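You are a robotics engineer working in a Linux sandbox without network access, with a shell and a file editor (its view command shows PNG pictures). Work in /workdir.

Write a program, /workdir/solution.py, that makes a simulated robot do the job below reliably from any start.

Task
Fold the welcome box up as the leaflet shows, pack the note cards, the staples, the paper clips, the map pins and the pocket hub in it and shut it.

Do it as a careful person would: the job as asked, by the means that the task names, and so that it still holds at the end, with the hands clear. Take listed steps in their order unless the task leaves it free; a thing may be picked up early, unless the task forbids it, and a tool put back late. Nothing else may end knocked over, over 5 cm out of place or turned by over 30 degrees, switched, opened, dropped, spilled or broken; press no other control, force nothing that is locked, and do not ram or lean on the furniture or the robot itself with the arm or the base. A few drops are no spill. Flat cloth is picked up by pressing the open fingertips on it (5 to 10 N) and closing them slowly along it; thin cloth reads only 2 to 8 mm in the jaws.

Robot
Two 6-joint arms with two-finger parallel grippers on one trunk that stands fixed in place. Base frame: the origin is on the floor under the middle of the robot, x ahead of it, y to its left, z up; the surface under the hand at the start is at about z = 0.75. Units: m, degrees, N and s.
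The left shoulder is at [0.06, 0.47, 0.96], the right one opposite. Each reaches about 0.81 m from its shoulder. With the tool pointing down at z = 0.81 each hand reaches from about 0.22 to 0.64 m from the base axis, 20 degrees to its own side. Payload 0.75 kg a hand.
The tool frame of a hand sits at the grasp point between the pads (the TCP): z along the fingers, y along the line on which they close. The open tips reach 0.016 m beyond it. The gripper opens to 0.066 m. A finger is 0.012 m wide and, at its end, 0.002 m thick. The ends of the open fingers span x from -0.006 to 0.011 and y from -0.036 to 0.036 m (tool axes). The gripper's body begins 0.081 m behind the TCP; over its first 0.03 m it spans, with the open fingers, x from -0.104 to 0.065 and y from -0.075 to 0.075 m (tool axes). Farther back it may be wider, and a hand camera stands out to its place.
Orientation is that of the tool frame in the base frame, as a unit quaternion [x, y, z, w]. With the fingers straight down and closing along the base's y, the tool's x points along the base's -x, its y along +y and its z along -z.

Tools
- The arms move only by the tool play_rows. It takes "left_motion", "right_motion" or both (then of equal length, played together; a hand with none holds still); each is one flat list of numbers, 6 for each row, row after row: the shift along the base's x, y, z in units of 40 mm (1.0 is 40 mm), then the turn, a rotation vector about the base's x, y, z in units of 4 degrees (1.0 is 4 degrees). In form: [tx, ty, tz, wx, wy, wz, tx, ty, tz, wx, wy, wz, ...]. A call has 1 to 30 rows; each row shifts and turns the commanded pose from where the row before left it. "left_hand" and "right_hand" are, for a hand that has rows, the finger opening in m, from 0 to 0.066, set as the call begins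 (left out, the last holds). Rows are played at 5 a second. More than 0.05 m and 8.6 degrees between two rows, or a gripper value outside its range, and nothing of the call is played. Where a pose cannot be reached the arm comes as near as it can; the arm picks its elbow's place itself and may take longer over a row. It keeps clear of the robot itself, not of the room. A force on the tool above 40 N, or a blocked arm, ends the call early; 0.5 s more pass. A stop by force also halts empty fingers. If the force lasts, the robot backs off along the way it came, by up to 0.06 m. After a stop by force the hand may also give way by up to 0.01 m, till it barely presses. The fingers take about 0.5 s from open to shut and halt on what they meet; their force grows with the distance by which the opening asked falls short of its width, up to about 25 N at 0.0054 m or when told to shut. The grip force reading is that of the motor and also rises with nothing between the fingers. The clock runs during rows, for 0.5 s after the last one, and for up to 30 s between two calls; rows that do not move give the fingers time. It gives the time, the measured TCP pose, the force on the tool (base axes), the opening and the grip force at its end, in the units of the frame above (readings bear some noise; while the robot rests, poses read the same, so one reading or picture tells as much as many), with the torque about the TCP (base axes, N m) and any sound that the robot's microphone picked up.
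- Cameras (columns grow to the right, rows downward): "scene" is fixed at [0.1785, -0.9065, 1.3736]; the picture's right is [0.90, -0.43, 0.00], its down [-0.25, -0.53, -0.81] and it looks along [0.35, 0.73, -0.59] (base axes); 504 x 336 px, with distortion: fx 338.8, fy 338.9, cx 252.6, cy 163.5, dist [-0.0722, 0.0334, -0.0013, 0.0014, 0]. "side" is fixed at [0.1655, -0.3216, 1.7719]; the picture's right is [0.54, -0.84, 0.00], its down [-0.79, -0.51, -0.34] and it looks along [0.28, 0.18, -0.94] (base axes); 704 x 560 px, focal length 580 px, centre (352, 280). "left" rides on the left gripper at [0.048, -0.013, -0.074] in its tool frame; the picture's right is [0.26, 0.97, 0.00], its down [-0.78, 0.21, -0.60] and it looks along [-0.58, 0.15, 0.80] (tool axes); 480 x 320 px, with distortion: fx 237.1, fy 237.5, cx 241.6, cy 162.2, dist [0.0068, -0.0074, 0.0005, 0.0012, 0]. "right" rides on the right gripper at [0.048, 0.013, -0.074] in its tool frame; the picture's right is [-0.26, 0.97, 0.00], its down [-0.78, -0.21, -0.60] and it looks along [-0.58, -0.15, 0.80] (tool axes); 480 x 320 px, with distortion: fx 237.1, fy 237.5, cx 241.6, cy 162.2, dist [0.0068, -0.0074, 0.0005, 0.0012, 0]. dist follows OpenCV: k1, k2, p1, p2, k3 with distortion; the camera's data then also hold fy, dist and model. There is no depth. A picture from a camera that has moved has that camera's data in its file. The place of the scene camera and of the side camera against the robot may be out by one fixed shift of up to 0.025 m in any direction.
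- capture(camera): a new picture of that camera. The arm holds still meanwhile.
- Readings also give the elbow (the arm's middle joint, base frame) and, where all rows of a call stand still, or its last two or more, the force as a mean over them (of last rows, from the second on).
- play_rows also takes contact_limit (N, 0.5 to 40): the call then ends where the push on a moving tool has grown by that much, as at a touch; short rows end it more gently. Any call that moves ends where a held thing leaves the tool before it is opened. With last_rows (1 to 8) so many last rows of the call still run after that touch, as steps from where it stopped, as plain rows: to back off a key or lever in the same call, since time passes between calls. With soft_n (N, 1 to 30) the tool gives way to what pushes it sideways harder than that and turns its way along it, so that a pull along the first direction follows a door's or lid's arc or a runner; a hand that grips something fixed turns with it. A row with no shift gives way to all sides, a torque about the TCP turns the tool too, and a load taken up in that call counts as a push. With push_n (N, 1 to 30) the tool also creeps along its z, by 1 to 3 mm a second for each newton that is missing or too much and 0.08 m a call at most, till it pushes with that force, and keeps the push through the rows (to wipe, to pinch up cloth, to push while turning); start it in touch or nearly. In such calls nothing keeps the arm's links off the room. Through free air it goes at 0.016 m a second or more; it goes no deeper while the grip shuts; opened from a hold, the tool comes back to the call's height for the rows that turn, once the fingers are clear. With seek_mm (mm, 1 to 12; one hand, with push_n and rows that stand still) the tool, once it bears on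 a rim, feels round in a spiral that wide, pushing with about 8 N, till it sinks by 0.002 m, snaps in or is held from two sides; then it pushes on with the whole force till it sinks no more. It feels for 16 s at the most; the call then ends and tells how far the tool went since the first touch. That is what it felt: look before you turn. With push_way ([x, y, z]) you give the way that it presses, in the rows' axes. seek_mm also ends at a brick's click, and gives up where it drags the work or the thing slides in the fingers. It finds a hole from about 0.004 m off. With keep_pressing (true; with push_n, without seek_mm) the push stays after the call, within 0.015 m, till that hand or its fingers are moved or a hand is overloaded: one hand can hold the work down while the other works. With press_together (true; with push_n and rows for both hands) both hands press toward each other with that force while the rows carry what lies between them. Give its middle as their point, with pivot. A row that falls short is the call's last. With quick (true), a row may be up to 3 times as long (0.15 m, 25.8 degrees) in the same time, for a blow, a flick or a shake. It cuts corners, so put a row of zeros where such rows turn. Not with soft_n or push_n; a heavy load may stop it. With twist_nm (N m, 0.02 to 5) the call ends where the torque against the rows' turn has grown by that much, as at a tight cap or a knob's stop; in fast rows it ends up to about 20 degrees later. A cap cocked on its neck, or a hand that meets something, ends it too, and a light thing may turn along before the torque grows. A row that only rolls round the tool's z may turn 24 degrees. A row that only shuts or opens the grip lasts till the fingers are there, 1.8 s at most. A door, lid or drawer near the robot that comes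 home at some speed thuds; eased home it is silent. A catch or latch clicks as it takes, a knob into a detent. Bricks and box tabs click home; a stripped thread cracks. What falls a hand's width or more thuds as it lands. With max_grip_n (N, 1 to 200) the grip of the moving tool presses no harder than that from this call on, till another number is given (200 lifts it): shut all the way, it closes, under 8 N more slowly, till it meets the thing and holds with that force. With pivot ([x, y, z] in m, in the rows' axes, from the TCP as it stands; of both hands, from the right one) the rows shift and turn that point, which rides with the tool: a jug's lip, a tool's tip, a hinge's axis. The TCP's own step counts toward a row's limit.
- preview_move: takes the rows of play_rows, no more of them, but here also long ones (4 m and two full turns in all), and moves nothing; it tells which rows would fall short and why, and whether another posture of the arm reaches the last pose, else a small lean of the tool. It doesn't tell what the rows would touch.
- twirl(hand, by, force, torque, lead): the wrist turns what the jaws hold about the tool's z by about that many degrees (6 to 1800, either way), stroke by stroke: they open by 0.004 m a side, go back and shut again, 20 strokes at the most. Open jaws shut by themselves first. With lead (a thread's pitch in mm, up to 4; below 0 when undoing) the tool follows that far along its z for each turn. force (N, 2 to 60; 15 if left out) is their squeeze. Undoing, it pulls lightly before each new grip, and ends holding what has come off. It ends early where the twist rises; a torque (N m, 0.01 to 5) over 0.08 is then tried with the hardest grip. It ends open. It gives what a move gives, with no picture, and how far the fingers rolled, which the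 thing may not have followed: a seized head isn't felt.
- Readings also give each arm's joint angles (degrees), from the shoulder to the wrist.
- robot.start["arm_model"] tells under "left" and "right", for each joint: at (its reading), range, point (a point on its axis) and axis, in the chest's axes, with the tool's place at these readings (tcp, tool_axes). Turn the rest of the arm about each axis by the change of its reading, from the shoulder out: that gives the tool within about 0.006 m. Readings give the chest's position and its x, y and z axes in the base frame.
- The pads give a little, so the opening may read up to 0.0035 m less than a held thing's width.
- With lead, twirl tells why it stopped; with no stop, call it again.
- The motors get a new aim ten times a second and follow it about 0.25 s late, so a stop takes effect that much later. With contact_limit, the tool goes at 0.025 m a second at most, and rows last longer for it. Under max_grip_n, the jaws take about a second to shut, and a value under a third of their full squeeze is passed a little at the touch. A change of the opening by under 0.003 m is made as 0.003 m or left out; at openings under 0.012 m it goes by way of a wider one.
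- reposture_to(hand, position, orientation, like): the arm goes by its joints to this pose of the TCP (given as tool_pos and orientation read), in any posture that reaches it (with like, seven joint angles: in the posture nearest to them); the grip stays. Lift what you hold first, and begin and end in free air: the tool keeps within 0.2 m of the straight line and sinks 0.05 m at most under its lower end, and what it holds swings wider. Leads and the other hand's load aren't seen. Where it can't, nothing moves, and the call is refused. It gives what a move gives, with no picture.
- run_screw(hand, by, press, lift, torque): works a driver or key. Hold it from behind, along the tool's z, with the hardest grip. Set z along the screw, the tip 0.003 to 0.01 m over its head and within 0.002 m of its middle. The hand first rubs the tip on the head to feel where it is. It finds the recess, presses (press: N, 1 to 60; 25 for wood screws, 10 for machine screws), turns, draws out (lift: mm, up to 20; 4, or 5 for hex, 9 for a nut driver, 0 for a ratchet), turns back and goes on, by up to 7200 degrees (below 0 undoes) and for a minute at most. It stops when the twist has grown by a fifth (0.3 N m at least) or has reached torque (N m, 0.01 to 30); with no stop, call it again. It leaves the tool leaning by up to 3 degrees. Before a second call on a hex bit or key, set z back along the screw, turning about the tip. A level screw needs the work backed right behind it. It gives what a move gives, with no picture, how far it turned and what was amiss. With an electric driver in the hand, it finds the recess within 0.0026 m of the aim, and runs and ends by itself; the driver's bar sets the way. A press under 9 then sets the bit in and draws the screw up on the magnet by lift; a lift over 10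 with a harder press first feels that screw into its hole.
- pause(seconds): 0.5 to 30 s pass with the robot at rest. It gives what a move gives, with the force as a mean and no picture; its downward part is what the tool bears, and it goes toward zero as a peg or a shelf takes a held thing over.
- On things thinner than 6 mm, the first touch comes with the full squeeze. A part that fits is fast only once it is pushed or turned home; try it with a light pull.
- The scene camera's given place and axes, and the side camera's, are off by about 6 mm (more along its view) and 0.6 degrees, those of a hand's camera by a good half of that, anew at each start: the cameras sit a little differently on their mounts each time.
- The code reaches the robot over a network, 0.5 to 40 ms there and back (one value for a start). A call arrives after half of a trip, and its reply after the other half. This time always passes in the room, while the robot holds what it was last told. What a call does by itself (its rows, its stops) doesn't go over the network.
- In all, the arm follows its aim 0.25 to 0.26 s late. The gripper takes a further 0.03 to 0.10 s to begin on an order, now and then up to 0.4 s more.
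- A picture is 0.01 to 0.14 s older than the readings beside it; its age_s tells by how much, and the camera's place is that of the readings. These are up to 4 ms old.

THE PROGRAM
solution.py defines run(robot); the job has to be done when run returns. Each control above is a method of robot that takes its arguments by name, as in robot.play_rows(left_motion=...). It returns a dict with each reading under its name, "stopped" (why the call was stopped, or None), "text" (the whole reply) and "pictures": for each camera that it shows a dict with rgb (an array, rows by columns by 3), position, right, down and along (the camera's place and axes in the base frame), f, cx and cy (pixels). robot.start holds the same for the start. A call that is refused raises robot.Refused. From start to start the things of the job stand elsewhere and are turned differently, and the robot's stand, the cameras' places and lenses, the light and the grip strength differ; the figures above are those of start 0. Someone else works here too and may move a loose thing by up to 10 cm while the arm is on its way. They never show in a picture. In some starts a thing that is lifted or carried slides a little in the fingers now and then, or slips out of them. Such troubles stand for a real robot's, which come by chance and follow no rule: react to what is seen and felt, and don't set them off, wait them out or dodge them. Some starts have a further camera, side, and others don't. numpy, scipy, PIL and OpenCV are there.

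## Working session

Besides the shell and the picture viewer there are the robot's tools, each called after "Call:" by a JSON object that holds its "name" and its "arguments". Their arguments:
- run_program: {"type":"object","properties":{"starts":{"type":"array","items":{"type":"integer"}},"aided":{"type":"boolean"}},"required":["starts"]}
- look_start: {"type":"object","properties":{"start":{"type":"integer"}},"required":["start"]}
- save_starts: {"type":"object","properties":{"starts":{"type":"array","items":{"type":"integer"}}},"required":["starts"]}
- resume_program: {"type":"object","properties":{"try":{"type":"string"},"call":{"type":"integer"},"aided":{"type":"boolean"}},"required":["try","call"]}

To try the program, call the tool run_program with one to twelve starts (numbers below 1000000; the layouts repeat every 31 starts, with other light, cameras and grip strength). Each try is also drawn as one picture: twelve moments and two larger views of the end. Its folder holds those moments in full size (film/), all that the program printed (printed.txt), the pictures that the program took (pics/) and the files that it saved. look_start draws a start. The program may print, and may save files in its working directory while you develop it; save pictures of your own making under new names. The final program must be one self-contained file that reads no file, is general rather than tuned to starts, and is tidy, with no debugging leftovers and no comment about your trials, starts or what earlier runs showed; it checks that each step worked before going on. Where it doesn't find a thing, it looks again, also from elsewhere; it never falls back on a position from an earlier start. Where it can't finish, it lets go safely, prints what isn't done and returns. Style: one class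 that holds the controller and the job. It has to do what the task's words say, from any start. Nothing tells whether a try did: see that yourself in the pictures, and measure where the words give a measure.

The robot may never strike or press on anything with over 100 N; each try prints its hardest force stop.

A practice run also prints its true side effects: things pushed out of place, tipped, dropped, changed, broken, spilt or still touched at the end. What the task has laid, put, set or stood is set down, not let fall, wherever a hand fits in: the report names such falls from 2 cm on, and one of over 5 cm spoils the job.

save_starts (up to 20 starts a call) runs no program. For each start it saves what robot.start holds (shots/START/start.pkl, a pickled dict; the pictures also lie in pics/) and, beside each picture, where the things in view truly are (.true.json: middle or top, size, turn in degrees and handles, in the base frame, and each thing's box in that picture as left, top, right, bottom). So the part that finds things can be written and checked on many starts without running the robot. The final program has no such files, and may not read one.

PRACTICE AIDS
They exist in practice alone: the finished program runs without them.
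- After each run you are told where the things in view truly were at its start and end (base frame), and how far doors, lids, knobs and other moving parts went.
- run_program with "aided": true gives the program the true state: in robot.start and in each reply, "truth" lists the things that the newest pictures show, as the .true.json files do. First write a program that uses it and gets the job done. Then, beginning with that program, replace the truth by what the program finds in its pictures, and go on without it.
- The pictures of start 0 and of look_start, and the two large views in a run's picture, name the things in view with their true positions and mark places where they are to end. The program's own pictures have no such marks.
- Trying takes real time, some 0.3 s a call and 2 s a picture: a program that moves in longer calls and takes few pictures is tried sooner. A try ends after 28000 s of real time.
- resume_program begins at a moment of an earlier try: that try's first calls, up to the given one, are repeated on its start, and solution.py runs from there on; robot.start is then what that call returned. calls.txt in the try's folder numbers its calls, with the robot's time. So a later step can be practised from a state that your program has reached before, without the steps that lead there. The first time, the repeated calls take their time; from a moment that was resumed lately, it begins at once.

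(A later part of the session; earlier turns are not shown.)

```bash
cd /workdir; cat p/4job.py
```

```text
    # ------------------------------------------------------------------ folding

    def crease(self, name, along=0.0):
        """The frame on a panel's crease, fixed to its parent: x outward, z toward the box's inside."""
        return panel_frames(self.place, self.angle)[PANELS[name].parent] @ PANELS[name].crease @ pose((0, along, 0))

    def best(self, hand, options, poses_of, opening):
        """The option whose poses the arm follows with the most room."""
        rated = []
        for option in options:
            poses = poses_of(option)
            path = joint_path(hand, in_rows(poses[0], poses, 0.2, 40))
            if path is not None and self.room(hand, path, opening) > -0.008:
                room = min(joint_room(q) for q in path)
                swing = deg(np.abs(np.diff(path, axis=0)).sum())
                rated.append((min(room, 25) - 0.05 * swing - 0.02 * deg(np.abs(path[0] - self.arm[hand].q).sum())
                              + 2000 * min(0.01, self.room(hand, path, opening)), option))
        if not rated:
            raise Trouble(f"the {hand} hand can't get there")
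        return max(rated, key=lambda pair: pair[0])[1]

    def stance(self, way, pin, opening, tilt, z=0.0):
        """One fingertip on the card beside a crease, the other out over the panel, tilted toward the first."""
        z += BOARD / 2 + 0.0015 * np.sin(rad(tilt))
        R, tip = axes((0, 0, -1), (way.side, 0, 0)), (0, -way.side * opening / 2, TIP)
        T = tip_at(way.frame, (pin, 0, z), rot_y(-rad(tilt)) @ R, tip)
        for _ in range(3 if way.planar and tilt > 0 else 0):
            out = way.frame[:3, :3].T @ (T[:3, 3] - SHOULDER[way.hand])
            lean = np.arctan(out[1] / out[0] * np.sin(rad(tilt)))
            T = tip_at(way.frame, (pin, 0, z + 0.0055 * abs(np.sin(lean))),
                       rot_y(-rad(tilt)) @ rot_x(lean) @ R, tip)
        return T

    def pinch_way(self, name, tilt, hand="right"):
        ways = [Rec(hand=hand, frame=self.crease(name, along), side=side, planar=planar, tilt=tilt, along=along, pin=0.035, slides=52)
                for along in (0,) for side in (1, -1) for planar in (False, True)]
        out = ways[0].frame[:3, :3].T @ (ways[0].frame[:3, 3] - SHOULDER[hand])
        ways = [w for w in ways if not w.planar or abs(out[1]) < 0.65 * out[0]]
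        return self.best(hand, ways, lambda w: [self.stance(w, -0.015, WIDE, 0, 0.08), self.stance(w, -0.015, WIDE, -3)]
                         + [self.stance(w, 0, 0.045, t) for t in np.linspace(0, tilt, 16)], WIDE)

    def fingertip(self, way, which):
        """Where the pinning (-1) or the lifting (1) fingertip is against the crease."""
        return apply(inverse(way.frame) @ self.tool(way.hand), (0, which * way.side * self.opening(way.hand) / 2, TIP))

    def stroke(self, way, name, length, goal):
        """One finger pins the card inside the crease; the other takes the panel by its edge and rolls it over."""
        hand, angle = way.hand, max(0, self.angle[name])
        way.frame, slides = self.crease(name, way.along), angle > way.slides
        reach = length * np.cos(rad(angle))
        pin = min(way.pin if slides else 0.019, WIDE - reach - 0.002)
        span = min(WIDE, pin + max(0, reach) + 0.007)
        lean = -deg((BOARD + 0.0007) / span) if angle < 5 else 0

        def stance(opening, tilt, z=0.0):
            return self.stance(way, -pin, opening, tilt, z)

        self.travel(hand, stance(span, lean, 0.012 + length * np.sin(rad(angle))), 0.8, opening=span, max_grip_n=200)
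        self.move(hand, stance(span, lean, 0.004), speed=0.06)
        self.move(hand, stance(span, lean), speed=0.02)
        self.press(hand, 22)
        asked = 1
        least = jaw_gap(length, pin, goal, way.tilt) - 0.0025
        if not slides:
            asked = max(least, jaw_gap(length, pin, angle, 0) - 0.02)
            self.move(hand, stance(jaw_gap(length, pin, angle, 0), lean), speed=0.007, opening=asked, max_grip_n=10)
        self.note(hand, f"closed pin {pin:.3f}")
        for tilts in np.array_split(np.linspace(0, way.tilt, 21), 4):
            span, grip = self.opening(hand), {}
            if slides:
                asked = max(least, jaw_gap(length, pin, np.interp(tilts[-1], (0, way.tilt), (angle + 12, goal)), tilts[-1]) - 0.0025)
                grip = dict(opening=asked, max_grip_n=18)
            spans = np.linspace(span, asked + 0.002 if slides else span - 0.002, len(tilts))
            self.move(hand, *map(stance, spans, tilts), force=(0, 0, -21) - way.frame[:3, 0] * tilts[-1] / 20, **grip)
            self.note(hand, f"tilt {tilts[-1]:.0f} asked {asked:.3f}")
        self.wait(7)
        span = min(WIDE, self.opening(hand) + 0.008)
        self.move(hand, *[stance(span, way.tilt)] * 2, opening=span, max_grip_n=200, force=(0, 0, -12))
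        self.move(hand, *[stance(WIDE, t) for t in np.linspace(way.tilt, 0, 9)[1:]], opening=WIDE, spin=40)
        self.note(hand, "untilted")
        self.let_go(hand, 0.055)

    def drag(self, point, shift):
        """Slides the box by pressing on it at this point of its floor."""
        hand = "right"
        start = apply(self.place, (*point, BOARD))
        way = start - SHOULDER[hand]
        down = tip_at(pose(), start, rot_z(np.arctan2(way[1], way[0])) @ DOWN)
        shift = np.r_[shift, 0]
        self.travel(hand, pose((0, 0, 0.015)) @ down, opening=0.02)
        self.move(hand, down, speed=0.04)
        self.stay(hand, 2, force=(0, 0, -9))
        self.move(hand, pose(shift) @ down, speed=0.05, force=(0, 0, -9) + 4.5 * unit(shift))
        self.stay(hand, 2, force=(0, 0, -9))
        self.move(hand, pose(shift + (0, 0, 0.07)) @ down, force=(0, 0, 0))

    def leaning(self, hand, point, tilt, roll=0):
        """The fingertips on a point, the tool leaning back toward its shoulder."""
        out = point - SHOULDER[hand]
        return tip_at(pose(), point, rot_z(np.arctan2(out[1], out[0])) @ rot_y(-rad(tilt)) @ DOWN @ rot_z(rad(roll)))

    def hold_down(self, hand, point, tilts=(35,), newtons=14, rolls=(0,)):
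        poses = [self.leaning(hand, apply(self.place, point) + (0, 0, 0.0055 * np.sin(rad(tilt))), tilt, roll)
                 for tilt in tilts for roll in rolls]
        down = self.best(hand, poses, lambda T: [pose((0, 0, 0.05)) @ T, T], 0.02)
        self.travel(hand, pose((0, 0, 0.02)) @ down, 0.84, opening=0.02, max_grip_n=200)
        self.move(hand, down, speed=0.04)
        self.press(hand, newtons)

    def let_go(self, hand, height=0.08):
        self.move(hand, *[pose((0, 0, z)) @ self.aim(hand) for z in (0.0005, 0.001, 0.0015, 0.002, 0.003, 0.006, 0.012, height)],
                  force=(0, 0, 0))

    def turn_ear(self, name, goal, hand="right", lean=0):
        frame, angle = self.crease(name), self.angle[name]
        up = np.sign(frame[2, 1])

        def held(side, a, z=0.0):
            return tip_at(frame @ pose(R=rot_y(-rad(a))), (0.038, up * (0.002 + z), 0), axes((np.tan(rad(lean)), -up, 0), (0, 0, side)))

        side = self.best(hand, (1, -1), lambda s: [held(s, a) for a in np.linspace(angle, goal, 8)], 0)
        self.travel(hand, held(side, angle, 0.035), 0.83, opening=0.022, max_grip_n=200)
        self.move(hand, held(side, angle), speed=0.06)
        self.stay(hand, opening=0, max_grip_n=200)
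        self.move(hand, *[held(side, a, 0.002) for a in np.linspace(angle, goal, 22)], spin=41)
        self.wait(8)
        self.note(hand, "turned")
        self.move(hand, *[held(side, a, 0.002) for a in np.linspace(goal, self.keep * goal, 9)[1:]], spin=41)
        self.stay(hand, opening=0.018)
        self.move(hand, held(side, self.keep * goal, 0.04))

    def shift_box(self, name, point, goal, hand="right"):
        """Takes a standing wall near its top and slides the box to a new place."""
        frame = self.crease(name, point) @ pose(R=rot_y(-rad(self.angle[name])))

        def held(side, s, z=0.0):
            T = tip_at(frame, (0.022 + z, 0, 0), axes((-1, 0, 0), (0, 0, side)))
            return blend(self.place, goal, s) @ inverse(self.place) @ T

        side = self.best(hand, (1, -1), lambda o: [held(o, s) for s in np.linspace(0, 1, 5)], 0)
        self.travel(hand, held(side, 0, 0.04), 0.84, opening=0.026, max_grip_n=200)
        self.move(hand, held(side, 0), speed=0.06)
        self.stay(hand, opening=0)
        self.move(hand, *[held(side, s) for s in np.linspace(0, 1, 6)[1:]], speed=0.06, spin=15)
        self.stay(hand, opening=0.02)
        self.move(hand, held(side, 1, 0.045))
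        self.place = goal

    def straddle(self, way, x, z, tilt, opening):
        """The outer fingertip at this place against the front crease, the tool tilted away from the box."""
        R = rot_y(rad(tilt)) @ axes((0, 0, -1), (way.side, 0, 0)) @ rot_y(rad(way.lean * np.clip(1 - tilt / 45, 0, 1)))
        return tip_at(way.frame, (x, 0, z), R, (0, way.side * opening / 2, TIP))

    def straddle_way(self, hand, steps, name="front wall", alongs=(0.025,)):
        ways = [Rec(side=side, lean=lean, frame=self.crease(name, along))
                for side in (1, -1) for lean in (0, 20, -20, 35, -35) for along in alongs]
        return self.best(hand, ways, lambda w: [self.straddle(w, *step) for step in steps], WIDE)

    def raise_front(self, hand="left"):
        def step(wall, top):
            a, b = rad(wall), rad(wall + top)
            return 0.048 * np.cos(a) + 0.031 * np.cos(b) + 0.0014 * np.sin(b), 0.048 * np.sin(a) + 0.031 * np.sin(b) - 0.0014 * np.cos(b), 50, 0.04

        top = self.angle["wall top"]
        walls = np.linspace(0, 80, 9)
        steps = [(0.108, 0.006, 50, 0.04), (0.078, 0.006, 50, 0.04)] + [step(a, top + 14) for a in walls]
        way = self.straddle_way(hand, steps)
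        self.travel(hand, self.straddle(way, 0.125, 0.03, 50, 0.04), 0.86, opening=0.04, max_grip_n=200)
        self.move(hand, *[self.straddle(way, *s) for s in steps[:2]], speed=0.05)
        self.cap('right'); self.note(hand, "under")
        for a, s in zip(walls, steps[2:]):
            self.move(hand, self.straddle(way, *s), speed=0.04, force=way.frame[:3, :3] @ rot_y(-rad(a + 15)) @ (0, 0, 4))
            self.catch_up(hand)
            self.cap('right'); self.note(hand, f"raise {a} room {self.room(hand, [self.arm[hand].q], 0.04):.3f} R{self.reading['right_ft_force']}")
        self.wait(6)
        self.move(hand, self.straddle(way, 0.085, 0.055, 50, 0.04), force=(0, 0, 0))

    def lock_front(self, hand="left"):
        """One finger rolls the inner wall over and down; the other holds the front wall upright against it."""
        steps = [((0.11, 0.022, 50, 0.058), (0, 0)), ((0.06, 0.022, 50, 0.058), (2, 0)), ((0.03, 0.024, 50, 0.058), (4, 0)),
                 ((0.015, 0.024, 50, 0.058), (5, 2)), ((0.004, 0.024, 50, 0.058), (5, 3)),
                 ((0.003, 0.025, 38, 0.054), (4, 5)), ((0.003, 0.026, 25, 0.051), (3, 8)), ((0.003, 0.024, 17, 0.047), (2, 9)),
                 ((0.003, 0.021, 10, 0.042), (2, 8)), ((0.003, 0.016, 3, 0.035), (2, 5)), ((0.002, 0.011, -4, 0.026), (2, 3))]
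        way = self.straddle_way(hand, [step for step, _ in steps])
        self.lockway = way
        self.move(hand, self.straddle(way, *steps[0][0]), opening=0.058, max_grip_n=200)
        out = way.frame[:3, :3]
        for step, (inward, down) in steps[1:]:
            self.move(hand, self.straddle(way, *step), speed=0.03, spin=14, force=out @ (-inward, 0, -down), opening=step[3])
            self.catch_up(hand)
            self.cap('right'); self.note(hand, f"lock {step} room {self.room(hand, [self.arm[hand].q], step[3]):.3f} R{self.reading['right_ft_force']}")
            self.mark(self.n)
        self.stay(hand, 3, opening=0)
        self.cap('right'); self.note(hand, "squeezed")
        self.mark(self.n)

    def lift_lid(self, wing, hand="right"):
        hinge = self.crease("back wall")
        frame = self.crease(wing) @ pose(R=rot_y(-rad(self.angle[wing])))
        at = apply(inverse(hinge) @ frame, (0.022, 0, 0)) + (0.015, 0, 0)
        R0 = hinge[:3, :3].T @ frame[:3, :3]

        def held(side, a, z=0.0):
            return tip_at(hinge, rot_y(-rad(a)) @ at, rot_y(-rad(0.5 * a)) @ R0 @ axes((-1, 0, 0), (0, 0, side))) @ pose((0, 0, -z))

        side = self.best(hand, (1, -1), lambda s: [held(s, a) for a in np.linspace(0, 42, 5)], 0)
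        self.travel(hand, held(side, 0, 0.035), 0.84, opening=0.026, max_grip_n=200)
        self.move(hand, held(side, 0), speed=0.06)
        self.stay(hand, opening=0)
        for angles in np.array_split(np.linspace(0, 42, 12), 3):
            self.move(hand, *[held(side, a) for a in angles], speed=0.07)
            self.cap('left'); self.note(hand, f"lift {angles[-1]} room {self.room(hand, [self.arm[hand].q], 0):.3f}")
        self.wait(5)
        self.move(hand, *[held(side, a) for a in np.linspace(42, 24, 5)])
        self.stay(hand, opening=0.025)
        self.move(hand, held(side, 24, 0.05))

    def on_lid(self, way, wall, lid, along, tilt, off=0.0):
        """The fingertips on the outside of the lid, this far from its crease."""
        a, b = rad(wall), rad(wall + lid)
        point = 0.0475 * np.array([np.cos(a), 0, np.sin(a)]) + rot_y(-b) @ (along, 0, -BOARD / 2 - off - 0.0055 * abs(np.sin(b + rad(tilt))))
        return tip_at(self.crease("back wall", way.along), point, rot_y(rad(tilt)) @ rot_x(rad(way.lean)) @ axes((0, 0, -1), (0, way.side, 0)))

    def sweep_lid(self, steps, hand="right"):
        ways = [Rec(side=side, lean=lean, along=0) for side in (1, -1) for lean in (0, 15, -15)]
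        way = self.best(hand, ways, lambda w: [self.on_lid(w, *step) for step in steps], 0.012)
        self.travel(hand, self.on_lid(way, *steps[0]), 0.9, opening=0.012, max_grip_n=200)
        for step in steps[1:]:
            self.move(hand, self.on_lid(way, *step), speed=0.05)
            self.cap('scene'); self.note(hand, f"sweep {np.round(step, 3)} room {self.room(hand, [self.arm[hand].q], 0):.3f} L{self.reading['left_ft_force']}")
            self.mark(self.n)
        return way

    def raise_back(self, hand="right"):
        def step(wall, lid, along=0.133, off=0.0):
            a, b = rad(wall), rad(wall + lid)
            x, _, z = 0.0475 * np.array([np.cos(a), 0, np.sin(a)]) + rot_y(-b) @ (along, 0, -BOARD / 2 - off)
            return x, z, 52, WIDE

        wall, lid = self.angle["back wall"], self.angle["lid"]
        steps = [step(wall, lid, 0.185, 0.015), step(wall, lid, off=0.015)] + [
            step(a, b) for a, b in zip(np.linspace(wall, 80, 7), np.linspace(lid + 6, lid + 14, 7))]
        way = self.straddle_way(hand, steps, "back wall", (0,))
        self.travel(hand, self.straddle(way, *steps[0]) @ pose((0, 0, -0.04)), 0.9, opening=WIDE, max_grip_n=200)
        self.move(hand, *[self.straddle(way, *s) for s in steps[:2]], speed=0.06)
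        for s in steps[2:]:
            self.move(hand, self.straddle(way, *s), speed=0.06)
            self.cap('scene'); self.note(hand, f"raise room {self.room(hand, [self.arm[hand].q], WIDE):.3f} L{self.reading['left_ft_force']}")
        self.wait(6)
        self.move(hand, *[self.straddle(way, *step(a, lid, off=0.005)) for a in (85, 70, 52)], self.straddle(way, *step(52, lid, 0.2, 0.05)))
```

```bash
cd /workdir; cat p/dev.py p/x.py; cat src/flat.py src/kin.py; cat show.py
```

```text
import pickle, copy, time, traceback
np.set_printoptions(precision=4,suppress=True,linewidth=200)
KNOWN=('taken','stopped','text','t','truth','pictures','chest position','chest axes','arm_model')
CAL={29:dict(right=[0.63,0.11,-0.25,-1.46,0.15,-1.07],left=[0.29,-0.29,0.37,-0.76,-0.44,-1.85]),20:dict(right=[0.44,-0.03,-0.02,-1.37,0.13,-1.0],left=[1.95,-1.1,0.94,-3.43,3.29,-2.6])}
def short(k): return ''.join(w[0] for w in k.split())
class Dev(BoxPacker):
    def __init__(s,robot,state=None):
        super().__init__(robot); s.log=[]; s.truth={}; s.n=0; s.out=[]; s.states={}; s.verbose=True
        if state: s.__dict__.update(pickle.load(open(f'/workdir/runs/{state[0]}/states.pkl','rb'))[state[1]])
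        for a in s.arm.values(): a.__dict__.setdefault('lag',np.zeros(6))
        s.take(robot.start)
    def p(s,*a): s.out.append(' '.join(str(x) for x in a))
    def mark(s,name):
        s.states[name]=copy.deepcopy({k:v for k,v in s.__dict__.items() if k not in('robot','reading','log','out','states')})
        if isinstance(name,str): s.p('MARK',name,s.n,'t',s.reading['t'])
    def call(s,control,**a):
        s.n+=1; return s.take(super().call(control,**a))
    def take(s,r):
        s.fresh=set()
        for t in r.get('truth') or []:
            k=t['name'].replace('welcome box ',''); s.truth[k]=t; s.fresh.add(k)
        if r.get('stopped'): s.p(s.n,'STOP',r['stopped'])
        for k in r:
            if k not in KNOWN and not k.startswith(('left_','right_')) and 'allow a turn' not in k and k!='stops so far': s.p(s.n,'NOTE',k,':',r[k])
        return r
    def cap(s,c,tag=''):
        p=s.call('capture',camera=c)['pictures'][c]
        s.log.append(dict(cam=c,tag=tag,pic=p,r={k:v for k,v in s.reading.items() if k not in('pictures','truth','text')},truth=dict(s.truth),fresh=s.fresh))
    def shown(s,k,t):
        last=s.__dict__.setdefault('last',{}); new=abs(last.get(k,0)-t['now'])>1.2
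        if new: last[k]=t['now']
        return new
    def tr(s):
        b=s.truth['welcome box']
        return ' '.join(map(str,['box',*b['centre'][:2],round(b['yaw']),f"tilt{b['tilt']}" if b['tilt'] else '',*[short(k)+'='+str(round(t['now'])) for k,t in s.truth.items() if 'now' in t and k in s.fresh and s.shown(k,t)]]))
    def note(s,h,tag=''):
        if not s.verbose: return
        B=s.place[:3,:3]
        s.p(f'{s.n:3d}',tag,'e',*(B.T@(s.tool(h)[:3,3]-s.aim(h)[:3,3])*1000).round().astype(int),'F',*(B.T@s.reading[h+'_ft_force']).round().astype(int),'op',round(s.opening(h)*1000,1),round(s.reading[h+'_grasp_force']),s.tr())
    def cheat(s,cams=('right',),tag=''):
        for c in cams: s.cap(c,tag)
        for k in PANELS:
            if k in s.truth: s.angle[k]=s.truth[k]['now']
        b=s.truth['welcome box']; s.place=pose([*b['centre'][:2],TABLE],rot_z(rad(b['yaw']))); s.p(s.n,'LOOK',tag,s.tr()); s.mark(s.n)
    def watch(s,h,pc,tgt):
        l=unit(np.array(tgt)-pc); y=unit(np.cross([0,0,1],l)); R=axes(l,y)@rot_y(rad(24))
        s.travel(h,pose(np.array(pc)-R@[0.048,0,-0.074],R),0.95,opening=WIDE)
    def begin(s,n):
        for h in SHOULDER: s.arm[h].offset=rad(CAL[n][h]); s.sync(h)
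        s.cheat(('side',))
def run(robot):
    t0=time.time(); d=Dev(robot,STATE)
    try: job(d)
    except Exception: d.p(traceback.format_exc()[-700:])
    d.p('real',round(time.time()-t0),'calls',d.n)
    pickle.dump(d.log,open('log.pkl','wb')); pickle.dump(d.states,open('states.pkl','wb')); open('out.txt','w').write('\n'.join(d.out)+'\n')
STATE=('066_start29',434)
def job(d):
    for w in ('left lid wing','right lid wing'):
        way=d.pinch_way(w,50)
        for k in range(2):
            d.stroke(way,w,.0402,152); d.cheat(('right',))
            if d.angle[w]>87: break
    d.verbose=False
    d.shift_box('right side',0.02,pose((0.39,-0.12,TABLE),rot_z(rad(186)))); d.cheat(('left','side'))
    d.travel('right',d.leaning('right',np.array([0.3,-0.36,0.86]),0))
    d.hold_down('left',(0.02,0.0,BOARD),(10,15,20,25,30,35),16,(0,180)); d.cheat(('left',))
    d.lift_lid('right lid wing'); d.cheat(('left','side','right')); d.angle['lid']=-2
    d.raise_back(); d.let_go('left'); d.cheat(('left','side','right','scene'))
    d.verbose=True
    d.hold_down('left',(0.03,-0.080,0.0508),(45,50,55),12); d.note('left','anchor'); d.cheat(('left',))
    b,l=d.angle['back wall'],d.angle['lid']
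    steps=[(b,l,0.185,70,0.03),(b,l,0.13,70,0.012),(60,8,0.11,65),(80,12,0.08,60),(88,20,0.07,55),(88,40,0.075,45),(88,55,0.08,38),(88,65,0.09,32),(88,75,0.10,27),(88,83,0.11,23),(88,93,0.12,20)]
    way=d.sweep_lid(steps)
    d.wait(8); d.cheat(('left','side'))
    d.let_go('right'); d.cheat(('left','side','right'))
    d.let_go('left'); d.wait(10); d.cheat(('left','side','right'))
from scipy.optimize import least_squares
TH=0.0028
HALF=[[(0,-0.1835),(0.039,-0.1835)],[(0.041,-0.1868),(0.072,-0.1868)],[(0.074,-0.1835),(0.0954,-0.1835),(0.0987,-0.141)],
 [(0.1045,-0.1395),(0.1374,-0.1395),(0.1475,-0.1187),(0.1475,-0.08)],[(0.149,-0.078),(0.149,0.078)],[(0.1475,0.08),(0.1475,0.113),(0.137,0.132),(0.112,0.132)],
 [(0.1087,0.139),(0.121,0.1494),(0.131,0.1643),(0.137,0.1785),(0.137,0.259),(0.098,0.274)],[(0.0918,0.2835),(0.08,0.321),(0,0.321)]]
DARK=[((0.039,-0.0765),(0.073,-0.0765),0.0047),((0.1034,-0.131),(0.1034,-0.081),0.0023),((0.1027,0.079),(0.1027,0.129),0.0036)]
CREASE=[((0.1015,-0.075),(0.1015,0.075)),((0,0.0816),(0.097,0.0816)),((0,0.1291),(0.093,0.1291)),((0,0.2823),(0.088,0.2823)),((0.0968,0.14),(0.0968,0.27)),((0.107,0.0782),(0.145,0.0782)),((0.107,-0.0782),(0.145,-0.0782)),((0,-0.0816),(0.034,-0.0816))]
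def flat_segments(step=0.015):
    S=[]
    def add(a,b,kind,w,idx):
        a=np.array(a);b=np.array(b);n=max(1,int(round(np.linalg.norm(b-a)/step)))
        t=unit(b-a); nrm=np.array([t[1],-t[0]])
        for sg in (1,-1):
            m=np.array([sg,1])
            for i in range(n):
                S.append((*((a+(b-a)*i/n)*m),*((a+(b-a)*(i+1)/n)*m),*(nrm*m),kind,w,idx))
    k=0
    for ch in HALF:
        for a,b in zip(ch,ch[1:]): add(a,b,0,0,k); k+=1
    for a,b,w in DARK: add(a,b,1,w,k); k+=1
    for a,b in CREASE: add(a,b,2,0.005,k); k+=1
    return np.array(S)
SEG=flat_segments()
def sample(img,uv):
    sh=uv.shape[:-1]; uv=uv.reshape(sh[0],-1,2).astype(np.float32)
    return cv2.remap(img,uv[...,0],uv[...,1],cv2.INTER_LINEAR,borderValue=np.nan).reshape(sh)
from scipy.ndimage import gaussian_filter1d as g1
def logimg(c,hand=True):
    g=c.rgb.astype(np.float32).mean(2); L=np.log(g+8)
    if hand:
        gb=cv2.GaussianBlur(g,(0,0),1.2)
        dark=(gb<0.3*np.percentile(gb,85)).astype(np.uint8)
        dark=cv2.morphologyEx(dark,cv2.MORPH_OPEN,np.ones((9,9),np.uint8))
        L[cv2.dilate(dark,np.ones((7,7),np.uint8))>0]=np.nan
    return L
def responses(c,L,T,B,rng):
    z=np.full((len(SEG),1),TH)
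    A=app(B,np.c_[SEG[:,0:2],z]);E=app(B,np.c_[SEG[:,2:4],z]);M=(A+E)/2
    N=np.c_[SEG[:,4:6],0*z]@B[:3,:3].T
    view=T[:3,3]-M; view/=np.linalg.norm(view,axis=1)[:,None]
    face=(view*N).sum(1)
    dz=np.where(SEG[:,6]==0,np.where(face>0,-TH*0.5,0),np.where(SEG[:,6]==1,0,0))
    for X in (A,E,M): X[:,2]+=dz
    a=c.proj(A,T);e=c.proj(E,T);m=c.proj(M,T)
    t=e-a;n=np.c_[t[:,1],-t[:,0]];n/=np.linalg.norm(n,axis=1)[:,None]+1e-9
    sc=((c.proj(M+N*0.001,T)-m)*n).sum(1); n*=np.sign(sc)[:,None]; sc=np.abs(sc)*1000
    o=np.arange(-rng-6,rng+6.01,0.5); s=np.linspace(-0.45,0.45,9)
    uv=m[:,None,None]+o[None,:,None,None]*n[:,None,None]+s[None,None,:,None]*t[:,None,None]
    p=sample(L,uv).mean(2)
    R=np.zeros_like(p)
    k=SEG[:,6]
    R[k==0]=-g1(p[k==0],1.6,axis=1,order=1,truncate=3)*8
    R[k==1]=g1(p[k==1],3,axis=1,order=2,truncate=3.5)*25
    R[k==2]=g1(p[k==2]-np.nanmean(L),4,axis=1,order=2,truncate=3)*60
    R[k==1]=g1(p[k==1]-np.nanmean(L),3,axis=1,order=2,truncate=3.5)*25
    R=R[:,12:-12]; o=o[12:-12]
    ok=np.isfinite(R[:,len(o)//2])&(app(inv(T),M)[:,2]>0.03)
    return M,m,n,o,np.nan_to_num(R),ok,face
def peaks(R,o,sig):
    pk=(R[:,1:-1]>R[:,:-2])&(R[:,1:-1]>=R[:,2:])&(R[:,:-2]!=0)&(R[:,2:]!=0)
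    W=R[:,1:-1]*pk*np.exp(-0.5*(o[1:-1]/sig)**2)
    i=W.argmax(1)+1; j=np.arange(len(R)); a,b,c=R[j,i-1],R[j,i],R[j,i+1]
    return o[i]+0.25*(a-c)/np.minimum(a-2*b+c,-1e-9),np.where(W.max(1)>0,b,0)
def nudge(T,x): return pose(T[:3,3]+x[:3],rotm(x[3:])@T[:3,:3])
def fit_cam(c,B,T0=None,hand=True,search=True):
    L=logimg(c,hand); T0=c.T if T0 is None else T0; T=T0
    if search:
        M,m,n,o,R,ok,_=responses(c,L,T,B,45)
        R=g1(np.clip(R,0,0.15),2,axis=1); best=-1
        g=np.arange(-32,32.1,1.5); D=np.stack(np.meshgrid(g,g),-1).reshape(-1,2); mc=m-[240,110]
        for ro in rad(np.arange(-7,7.1,1)):
          for sc in (-0.04,-0.02,0,0.02,0.04):
            off=D@n.T+((np.c_[-mc[:,1],mc[:,0]]*ro+mc*sc)*n).sum(1)
            v=R[np.arange(len(R)),np.clip(np.round((off-o[0])*2).astype(int),0,len(o)-1)].sum(1)
            if v.max()>best: best=v.max(); bo=off[v.argmax()]
        f=lambda x: np.r_[(((c.proj(M,nudge(T0,x))-m)*n).sum(1)-bo)[ok]/3,x[:3]/0.01,x[3:]/0.1]
        x=least_squares(f,np.zeros(6)).x; T=nudge(T0,x)
    else: x=np.zeros(6)
    for rng in (7,5,3,2.5):
        M,m,n,o,R,ok,face=responses(c,L,T,B,rng)
        d,st=peaks(R,o,rng*0.7); ok&=st>0.03
        w=np.minimum(st/0.1,1)*np.where(SEG[:,6]==2,0.7,1)*np.where((SEG[:,6]==0)&(face>0.1),0.4,1)
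        for it in range(3):
            e=((c.proj(M,nudge(T0,x))-m)*n).sum(1)-d
            ww=w/np.sqrt(1+(e/(rng*0.25))**2)
            f=lambda x: np.r_[((((c.proj(M,nudge(T0,x))-m)*n).sum(1)-d)*ww)[ok]/0.5,x[:3]/0.015,x[3:]/0.1]
            x=least_squares(f,x,method='lm').x
        T=nudge(T0,x)
    e=((c.proj(M,T)-m)*n).sum(1)-d; ok&=np.abs(e)<1.5
    return T,dict(P=app(inv(B),M)[ok],uv=(m+n*d[:,None])[ok],n=n[ok],w=w[ok],e=e[ok],seg=SEG[ok],face=face[ok])
def draw(c,T,B,z=1):
    im=cv2.resize(c.rgb,None,fx=z,fy=z,interpolation=cv2.INTER_CUBIC).copy()
    for s in SEG:
        P=app(B,[[s[0],s[1],TH],[s[2],s[3],TH]])
        if app(inv(T),P)[:,2].min()<0.03: continue
        p=(((c.proj(P,T)+0.5)*z-0.5)*16).astype(int)
        cv2.line(im,tuple(map(int,p[0])),tuple(map(int,(p[0]+p[1])//2)),(255,0,0),1,cv2.LINE_AA,4)
    return im
import numpy as np, cv2, time, pickle
from scipy.spatial.transform import Rotation as Rot
np.set_printoptions(precision=4,suppress=True,linewidth=200)
rad=np.radians; deg=np.degrees
SHOULDER={'left':np.array([0.06,0.47,0.96]),'right':np.array([0.06,-0.47,0.96])}
SIGN={'left':np.array([-1,1,1,-1,1,-1.]),'right':np.ones(6)}
QLO=rad([-175,-104,2,-175,-105,-175]); QHI=rad([175,70,178,175,126,175])
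def Rx(a): c,s=np.cos(a),np.sin(a); return np.array([[1,0,0],[0,c,-s],[0,s,c]])
def Ry(a): c,s=np.cos(a),np.sin(a); return np.array([[c,0,s],[0,1,0],[-s,0,c]])
def Rz(a): c,s=np.cos(a),np.sin(a); return np.array([[c,-s,0],[s,c,0],[0,0,1]])
def pose(p,R=np.eye(3)):
    T=np.eye(4); T[:3,:3]=R; T[:3,3]=p; return T
def inv(T): return pose(-T[:3,:3].T@T[:3,3],T[:3,:3].T)
def unit(v): v=np.asarray(v,float); return v/np.linalg.norm(v)
def app(T,p): return np.asarray(p,float)@T[:3,:3].T+T[:3,3]
def frame(z,y):
    z=unit(z); y=np.asarray(y,float); y=unit(y-z*(y@z)); return np.c_[np.cross(y,z),y,z]
def links(h,q):
    T=pose(SHOULDER[h],Rz(q[0])); out=[T]
    for p,R in (([0,0,0],Ry(q[1])),([0.05955,0,0.3],Ry(q[2])),([0,0,0.2],Rz(q[3])),([0,0,0.1],Ry(q[4])),([0,0,0.1998],Rz(q[5]))):
        T=T@pose(p,R); out.append(T)
    return out
def fk(h,q): return links(h,q)[-1]
def ik(h,T,near=None):
    w=T[:3,3]-0.1998*T[:3,2]-SHOULDER[h]
    q1=np.arctan2(w[1],w[0]); r=np.hypot(w[0],w[1]); d=np.linalg.norm(w)
    a=np.hypot(0.05955,0.3); b=0.3; off=np.arctan2(0.05955,0.3)
    c=(d*d-a*a-b*b)/(2*a*b)
    if abs(c)>1: return None
    e=np.arccos(c)
    q2=np.arctan2(r,w[2])-np.arctan2(b*np.sin(e),a+b*np.cos(e))-off; q3=e+off
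    M=(Rz(q1)@Ry(q2+q3)).T@T[:3,:3]
    q5=np.arccos(np.clip(M[2,2],-1,1)); q4=np.arctan2(M[1,2],M[0,2]); q6=np.arctan2(M[2,1],-M[2,0])
    q=np.array([q1,q2,q3,q4,q5,q6])
    if near is not None:
        alt=q+[0,0,0,np.pi,-2*q5,np.pi]
        c=[near+(x-near+np.pi)%(2*np.pi)-np.pi for x in (q,alt)]
        q=min(c,key=lambda x:np.abs(x-near).sum())
    return q
def margin(q): return -99 if q is None else deg(min((q-QLO).min(),(QHI-q).min()))
def rotvec(R): return Rot.from_matrix(R).as_rotvec()
def rotm(v): return Rot.from_rotvec(v).as_matrix()
def between(A,B,s): return pose(A[:3,3]+(B[:3,3]-A[:3,3])*s,rotm(rotvec(B[:3,:3]@A[:3,:3].T)*s)@A[:3,:3])
class Cam:
    def __init__(s,p):
        s.rgb=p['rgb']; s.K=np.array([[p['f'],0,p['cx']],[0,p.get('fy',p['f']),p['cy']],[0,0,1.]])
        s.dist=np.array(p.get('dist',np.zeros(5)),float)
        R=Rot.from_matrix(np.c_[p['right'],p['down'],p['along']]).as_matrix()
        s.T=pose(p['position'],R)
    def proj(s,P,T=None):
        c=app(inv(s.T if T is None else T),P); z=np.maximum(c[...,2],1e-3)
        x=c[...,0]/z; y=c[...,1]/z; r2=np.minimum(x*x+y*y,2.0); k1,k2,p1,p2,k3=s.dist
        g=1+r2*(k1+r2*(k2+r2*k3))
        u=x*g+2*p1*x*y+p2*(r2+2*x*x); v=y*g+p1*(r2+2*y*y)+2*p2*x*y
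        return np.stack([u*s.K[0,0]+s.K[0,2],v*s.K[1,1]+s.K[1,2]],-1)
import sys,glob,pickle,cv2,numpy as np
runs=sorted(glob.glob('runs/*')); a=sys.argv[1:]
run=[r for r in runs if a[0] in r][-1] if a and a[0]!='-' else runs[-1]
print(run); print(open(run+'/out.txt').read())
L=pickle.load(open(run+'/log.pkl','rb'))
if len(a)>1: L=[e for e in L if e['cam'] in a[1]]
ims=[]; cv2.imwrite('v/a.png',np.zeros((8,8,3),np.uint8))
if not L: sys.exit()
for i,e in enumerate(L):
    im=e['pic']['rgb']
    if e['cam']=='left': im=im[::-1,::-1].copy()
    im=cv2.resize(im,(480,320),interpolation=cv2.INTER_AREA); im=np.clip(im*(230/np.percentile(im,98)),0,255).astype(np.uint8)
    cv2.putText(im,f"{i} {e['cam']} {e['tag']}",(4,16),0,0.55,(255,0,0),2); ims.append(im)
n=3 if len(ims)<=9 else 4
while len(ims)%n: ims.append(ims[0]*0)
im=np.vstack([np.hstack(ims[i:i+n]) for i in range(0,len(ims),n)])
cv2.imwrite('v/a.png',cv2.resize(im,None,fx=1320/im.shape[1],fy=1320/im.shape[1],interpolation=cv2.INTER_AREA)[...,::-1])
```

```bash
cd /workdir; cat t1.py t2.py; ls runs | tail -8; ls shots/0 shots/0/pics; python3 -c "
import json
d=json.load(open('shots/0/pics/000_scene.true.json'))
for t in d['things']: print(json.dumps(t)[:420])
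"; cat shots/0/pics/000_scene.json
```

```text
exec(open('src/kin.py').read()); exec(open('src/flat.py').read())
PIV={'right side':(0.1015,0),'left side':(-0.1015,0),'front wall':(0,-0.0816),'back wall':(0,0.0816),'inner wall':(0,-0.1364),'lid flap':(0,0.2823),'lid':(0,0.1291),'wall top':(0,-0.1295)}
def truebox(tr):
    a=[(0,0)];b=[tr['welcome box']['centre'][:2]]
    for k,v in PIV.items():
        if k in tr: a.append(v);b.append(tr[k]['pivot'][:2])
    a=np.array(a)@[1,1j];b=np.array(b)@[1,1j]
    yaw=np.angle(((b-b.mean())*np.conj(a-a.mean())).sum()); c=b.mean()-a.mean()*np.exp(1j*yaw)
    return pose([c.real,c.imag,0.75],Rz(yaw))
import sys
for run in sys.argv[1:]:
    L=pickle.load(open(f'runs/{run}/log.pkl','rb')); B=truebox(L[-1]['truth']); ims=[];out=[]
    for e in L:
        if e['tag']!='blank': continue
        c=Cam(e['pic']); T,o=fit_cam(c,B); h=e['cam']
        M=pose(e['r'][h+'_tool_pos'],Rot.from_quat(e['r'][h+'_orientation']).as_matrix())
        q=rad(np.array(e['r'][h+'_joint angles'])[[0,1,3,4,5,6]])*SIGN[h]
        tip=app(T@inv(c.T)@M,[0,0,0.016])-app(M,[0,0,0.016])
        if len(out)%4==0: print(h,len(o['e']),o['e'].std().round(2),'dcam',((T[:3,3]-c.T[:3,3])*1000).round(1),'rot(tool)',deg(M[:3,:3].T@rotvec(T[:3,:3]@c.T[:3,:3].T)).round(1),'tip',(tip*1000).round(1),deg(q).round(0))
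        ims.append(draw(c,T,B)); out.append(dict(h=h,q=q,M=M,T=T,C=c.T,o=o,r=e['r'],pic={k:v for k,v in e['pic'].items()},B=B))
    pickle.dump(out,open(f'v/cal_{run}.pkl','wb'))
ims=ims[::4][:12]
cv2.imwrite('v/a.png',np.vstack([np.hstack(ims[i:i+4]) for i in (0,4,8)])[...,::-1])
exec(open('src/kin.py').read()); exec(open('src/flat.py').read())
import sys
AX=[2,1,1,2,1,2]
MASS=[(1,0.79,[0.02,0,0.22]),(2,0.32,[0,0,0.105]),(3,0.41,[0,0.0,0.05]),(4,0.12,[0,0,0.047]),(5,0.6,[-0.012,0,-0.11])]
def torques(h,q):
    L=links(h,q); t=np.zeros(6)
    for i,m,c in MASS:
        p=app(L[i],c)
        for j in range(i+1): t[j]+=np.cross(p-L[j][:3,3],[0,0,-9.81*m])@L[j][:3,AX[j]]
    return t
for run in ['005_start20','005_start29']:
  D=pickle.load(open(f'v/cal_{run}.pkl','rb'))
  for h in ['right','left']:
    E=[e for e in D if e['h']==h and len(e['o']['e'])>25]
    for e in E: e['c']=Cam(e['pic']); e['tau']=torques(h,e['q']); e['X']=inv(fk(h,e['q']))@e['C']; e['P']=app(e['B'],e['o']['P'])
    print(run,h,'fk-vs-read',np.mean([inv(fk(h,e['q']))@e['M'] for e in E],0)[:3,3]*1000,np.std([inv(fk(h,e['q']))@e['M'] for e in E],0)[:3,3]*1000)
    for name,use in [('off',[0]),('off+sag',[0,1]),('off+play',[0,2]),('off+sag+play',[0,1,2]),('all+scale',[0,1,2,3])]:
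        def res(x,split=False):
            out=[]
            P=np.zeros((4,6)); P[use]=x[6:].reshape(-1,6)
            for e in E:
                q=e['q']+P[0]+P[1]*e['tau']/[1,3,2,.5,.5,.1]+P[2]*np.tanh(e['tau']/[1,.1,.1,.03,.03,.01])+P[3]*e['q']
                T=fk(h,q)@e['X']@pose(x[:3],rotm(x[3:6])); o=e['o']
                out.append(((e['c'].proj(e['P'],T)-o['uv'])*o['n']).sum(1)*o['w'])
            if split: return out
            return np.r_[np.concatenate(out),x[:3]/0.003,x[3:6]/0.006,x[6:]/0.03]
        r=least_squares(res,np.zeros(6+6*len(use)),method='lm')
        print(' ',name,'rms',np.concatenate(res(r.x,1)).std().round(2),'cam',(r.x[:3]*1000).round(1),deg(r.x[3:6]).round(2),*deg(r.x[6:]).round(2).reshape(-1,6))
    print(np.array([x.std() for x in res(r.x,1)]).round(1))
064_start29
065_start29
066_start29
067_start29
068_start29
069_start29
070_start29
071_start29
shots/0:
pics
start.pkl

shots/0/pics:
000_left.json
000_left.png
000_left.true.json
000_right.json
000_right.png
000_right.true.json
000_scene.json
000_scene.png
000_scene.true.json
000_side.json
000_side.png
000_side.true.json
{"name": "welcome box", "centre": [0.347, -0.19, 0.751], "size": [0.203, 0.163, 0.003], "yaw": 152.0, "tilt": 0, "foot_top_z": [0.75, 0.753], "box": [153, 174, 237, 214]}
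{"name": "note cards", "centre": [0.362, 0.132, 0.763], "size": [0.088, 0.054, 0.018], "yaw": 91.0, "tilt": 0, "foot_top_z": [0.754, 0.772], "box": [161, 124, 185, 144]}
{"name": "welcome box inside", "top": [0.346, -0.191, 0.753], "size": [0.176, 0.126], "yaw": 152.0}
{"name": "staples", "centre": [0.447, 0.101, 0.762], "size": [0.064, 0.036, 0.017], "yaw": 176.0, "tilt": 0, "foot_top_z": [0.754, 0.771], "box": [189, 126, 210, 139]}
{"name": "paper clips", "centre": [0.447, 0.167, 0.764], "size": [0.054, 0.038, 0.02], "yaw": -179.0, "tilt": 0, "foot_top_z": [0.754, 0.774], "box": [185, 117, 203, 130]}
{"name": "map pins", "centre": [0.544, 0.094, 0.764], "size": [0.048, 0.036, 0.02], "yaw": 174.0, "tilt": 0, "foot_top_z": [0.754, 0.774], "box": [218, 121, 233, 133]}
{"name": "pocket hub", "centre": [0.544, 0.162, 0.762], "size": [0.056, 0.034, 0.017], "yaw": -180.0, "tilt": 0, "foot_top_z": [0.754, 0.771], "box": [211, 114, 227, 124]}
{"name": "welcome box front wall", "centre": [0.396, -0.096, 0.751], "moves": "turns", "axis": [0.88, -0.47, 0.0], "pivot": [0.385, -0.118, 0.751], "now": -0.0, "shut_open": [90.0, 0.0], "box": [169, 164, 239, 175]}
{"name": "welcome box wall top", "centre": [0.409, -0.072, 0.751], "moves": "turns", "axis": [0.88, -0.47, 0.0], "pivot": [0.407, -0.075, 0.751], "now": -0.0, "shut_open": [90.0, 0.0], "box": [173, 163, 238, 165]}
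{"name": "welcome box right front ear", "centre": [0.286, -0.036, 0.751], "handles": [[0.301, -0.018, 0.751]], "moves": "turns", "axis": [0.88, -0.47, 0.0], "pivot": [0.272, -0.061, 0.751], "now": -0.0, "shut_open": [90.0, 0.0], "box": [154, 163, 173, 175]}
{"name": "welcome box right side", "centre": [0.236, -0.131, 0.751], "moves": "turns", "axis": [0.47, 0.88, 0.0], "pivot": [0.257, -0.142, 0.751], "now": 0.0, "shut_open": [90.0, 0.0], "box": [136, 174, 168, 212]}
{"name": "welcome box inner wall", "centre": [0.422, -0.048, 0.751], "handles": [[0.429, -0.035, 0.751]], "moves": "turns", "axis": [0.88, -0.47, 0.0], "pivot": [0.411, -0.069, 0.751], "now": -0.0, "shut_open": [90.0, 0.0], "box": [174, 154, 238, 164]}
{"name": "welcome box back wall", "centre": [0.297, -0.283, 0.751], "moves": "turns", "axis": [-0.88, 0.47, 0.0], "pivot": [0.308, -0.262, 0.751], "now": -0.0, "shut_open": [90.0, 0.0], "box": [148, 212, 232, 229]}
{"name": "welcome box left front ear", "centre": [0.508, -0.154, 0.751], "handles": [[0.51, -0.129, 0.751]], "moves": "turns", "axis": [0.88, -0.47, 0.0], "pivot": [0.495, -0.18, 0.751], "now": -0.0, "shut_open": [90.0, 0.0], "box": [238, 163, 253, 176]}
{"name": "welcome box left side", "centre": [0.458, -0.249, 0.751], "moves": "turns", "axis": [-0.47, -0.88, 0.0], "pivot": [0.436, -0.237, 0.751], "now": 0.0, "shut_open": [90.0, 0.0], "box": [232, 176, 253, 215]}
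{"name": "welcome box right back ear", "centre": [0.187, -0.224, 0.751], "handles": [[0.181, -0.244, 0.751]], "moves": "turns", "axis": [-0.88, 0.47, 0.0], "pivot": [0.199, -0.2, 0.751], "now": 0.0, "shut_open": [90.0, 0.0], "box": [136, 211, 152, 227]}
{"position": [0.1785, -0.9065, 1.3736], "right": [0.9033, -0.429, 0.0], "down": [-0.2525, -0.5316, -0.8085], "along": [0.3469, 0.7303, -0.5885], "f": 338.8, "cx": 252.6, "cy": 163.5, "fy": 338.9, "dist": [-0.0722, 0.0334, -0.0013, 0.0014, 0], "model": "radial", "age_s": 0.043}
```

View /workdir/start0/pics/000_side.png

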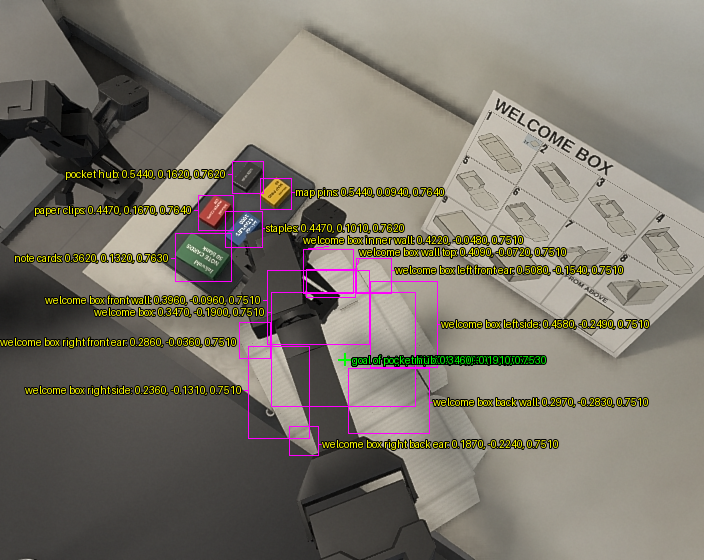

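```bash
cd /workdir; cat > t9.py <<'E'
import pickle,cv2,numpy as np,glob,json
ims=[]
for r,idx in [('027_start29',(1,-1)),('036_start29',(1,)),('066_start29',(0,-1)),('071_start29',(-8,))]:
    L=[e for e in pickle.load(open(f'runs/{r}/log.pkl','rb')) if e['cam'] in('left','right')]
    for i in idx: ims.append(L[i]['pic']['rgb'])
cv2.imwrite('v/a.png',np.vstack([np.hstack(ims[:3]),np.hstack(ims[3:])])[...,::-1])
zs=set();ch=[]
for n in range(31):
    s=pickle.load(open(f'shots/{n}/start.pkl','rb'))
    d=json.load(open(f'shots/{n}/pics/000_scene.true.json'))
    zs|={t['foot_top_z'][0] for t in d['things'] if t['name']=='welcome box'}
    ch.append(np.r_[s['chest position'],s['left_tool_pos'],s['right_tool_pos'],s['pictures']['left']['f'],s['pictures']['scene']['position']])
print(zs); print(np.min(ch,0),np.max(ch,0)); print({k:(v if k!='rgb' else v.shape) for k,v in s['pictures']['left'].items()}); print(sorted({t['name'] for n in range(31) for c in('scene','side') for t in json.load(open(f'shots/{n}/pics/000_{c}.true.json'))['things']}))
E
python3 t9.py
```

```text
{0.75}
[-2.0000e-04 -2.0000e-04  9.5980e-01  2.6310e-01  8.2800e-02  9.7570e-01
  2.5990e-01 -2.7720e-01  9.5090e-01  2.3710e+02 -5.1300e-01 -1.1222e+00
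  1.3538e+00] [3.0000e-04 1.0000e-04 9.6020e-01 4.6030e-01 7.2350e-01 1.0775e+00
 4.5840e-01 1.1300e-02 1.0838e+00 2.3710e+02 7.9530e-01 9.4850e-01
 2.0867e+00]
{'position': array([0.259 , 0.386 , 1.0986]), 'right': array([-0.2507,  0.968 ,  0.0086]), 'down': array([0.7871, 0.1987, 0.5839]), 'along': array([ 0.5636,  0.1531, -0.8117]), 'f': 237.1, 'cx': 241.6, 'cy': 162.2, 'fy': 237.5, 'dist': array([ 0.0068, -0.0074,  0.0005,  0.0012,  0.    ]), 'model': 'radial', 'age_s': 0.043, 'rgb': (320, 480, 3)}
['goods tray', 'map pins', 'note cards', 'paper clips', 'pocket hub', 'staples', 'welcome box', 'welcome box back wall', 'welcome box front wall', 'welcome box inner wall', 'welcome box inside', 'welcome box left back ear', 'welcome box left front ear', 'welcome box left lid wing', 'welcome box left side', 'welcome box lid', 'welcome box lid flap', 'welcome box right back ear', 'welcome box right front ear', 'welcome box right lid wing', 'welcome box right side', 'welcome box wall top']
```

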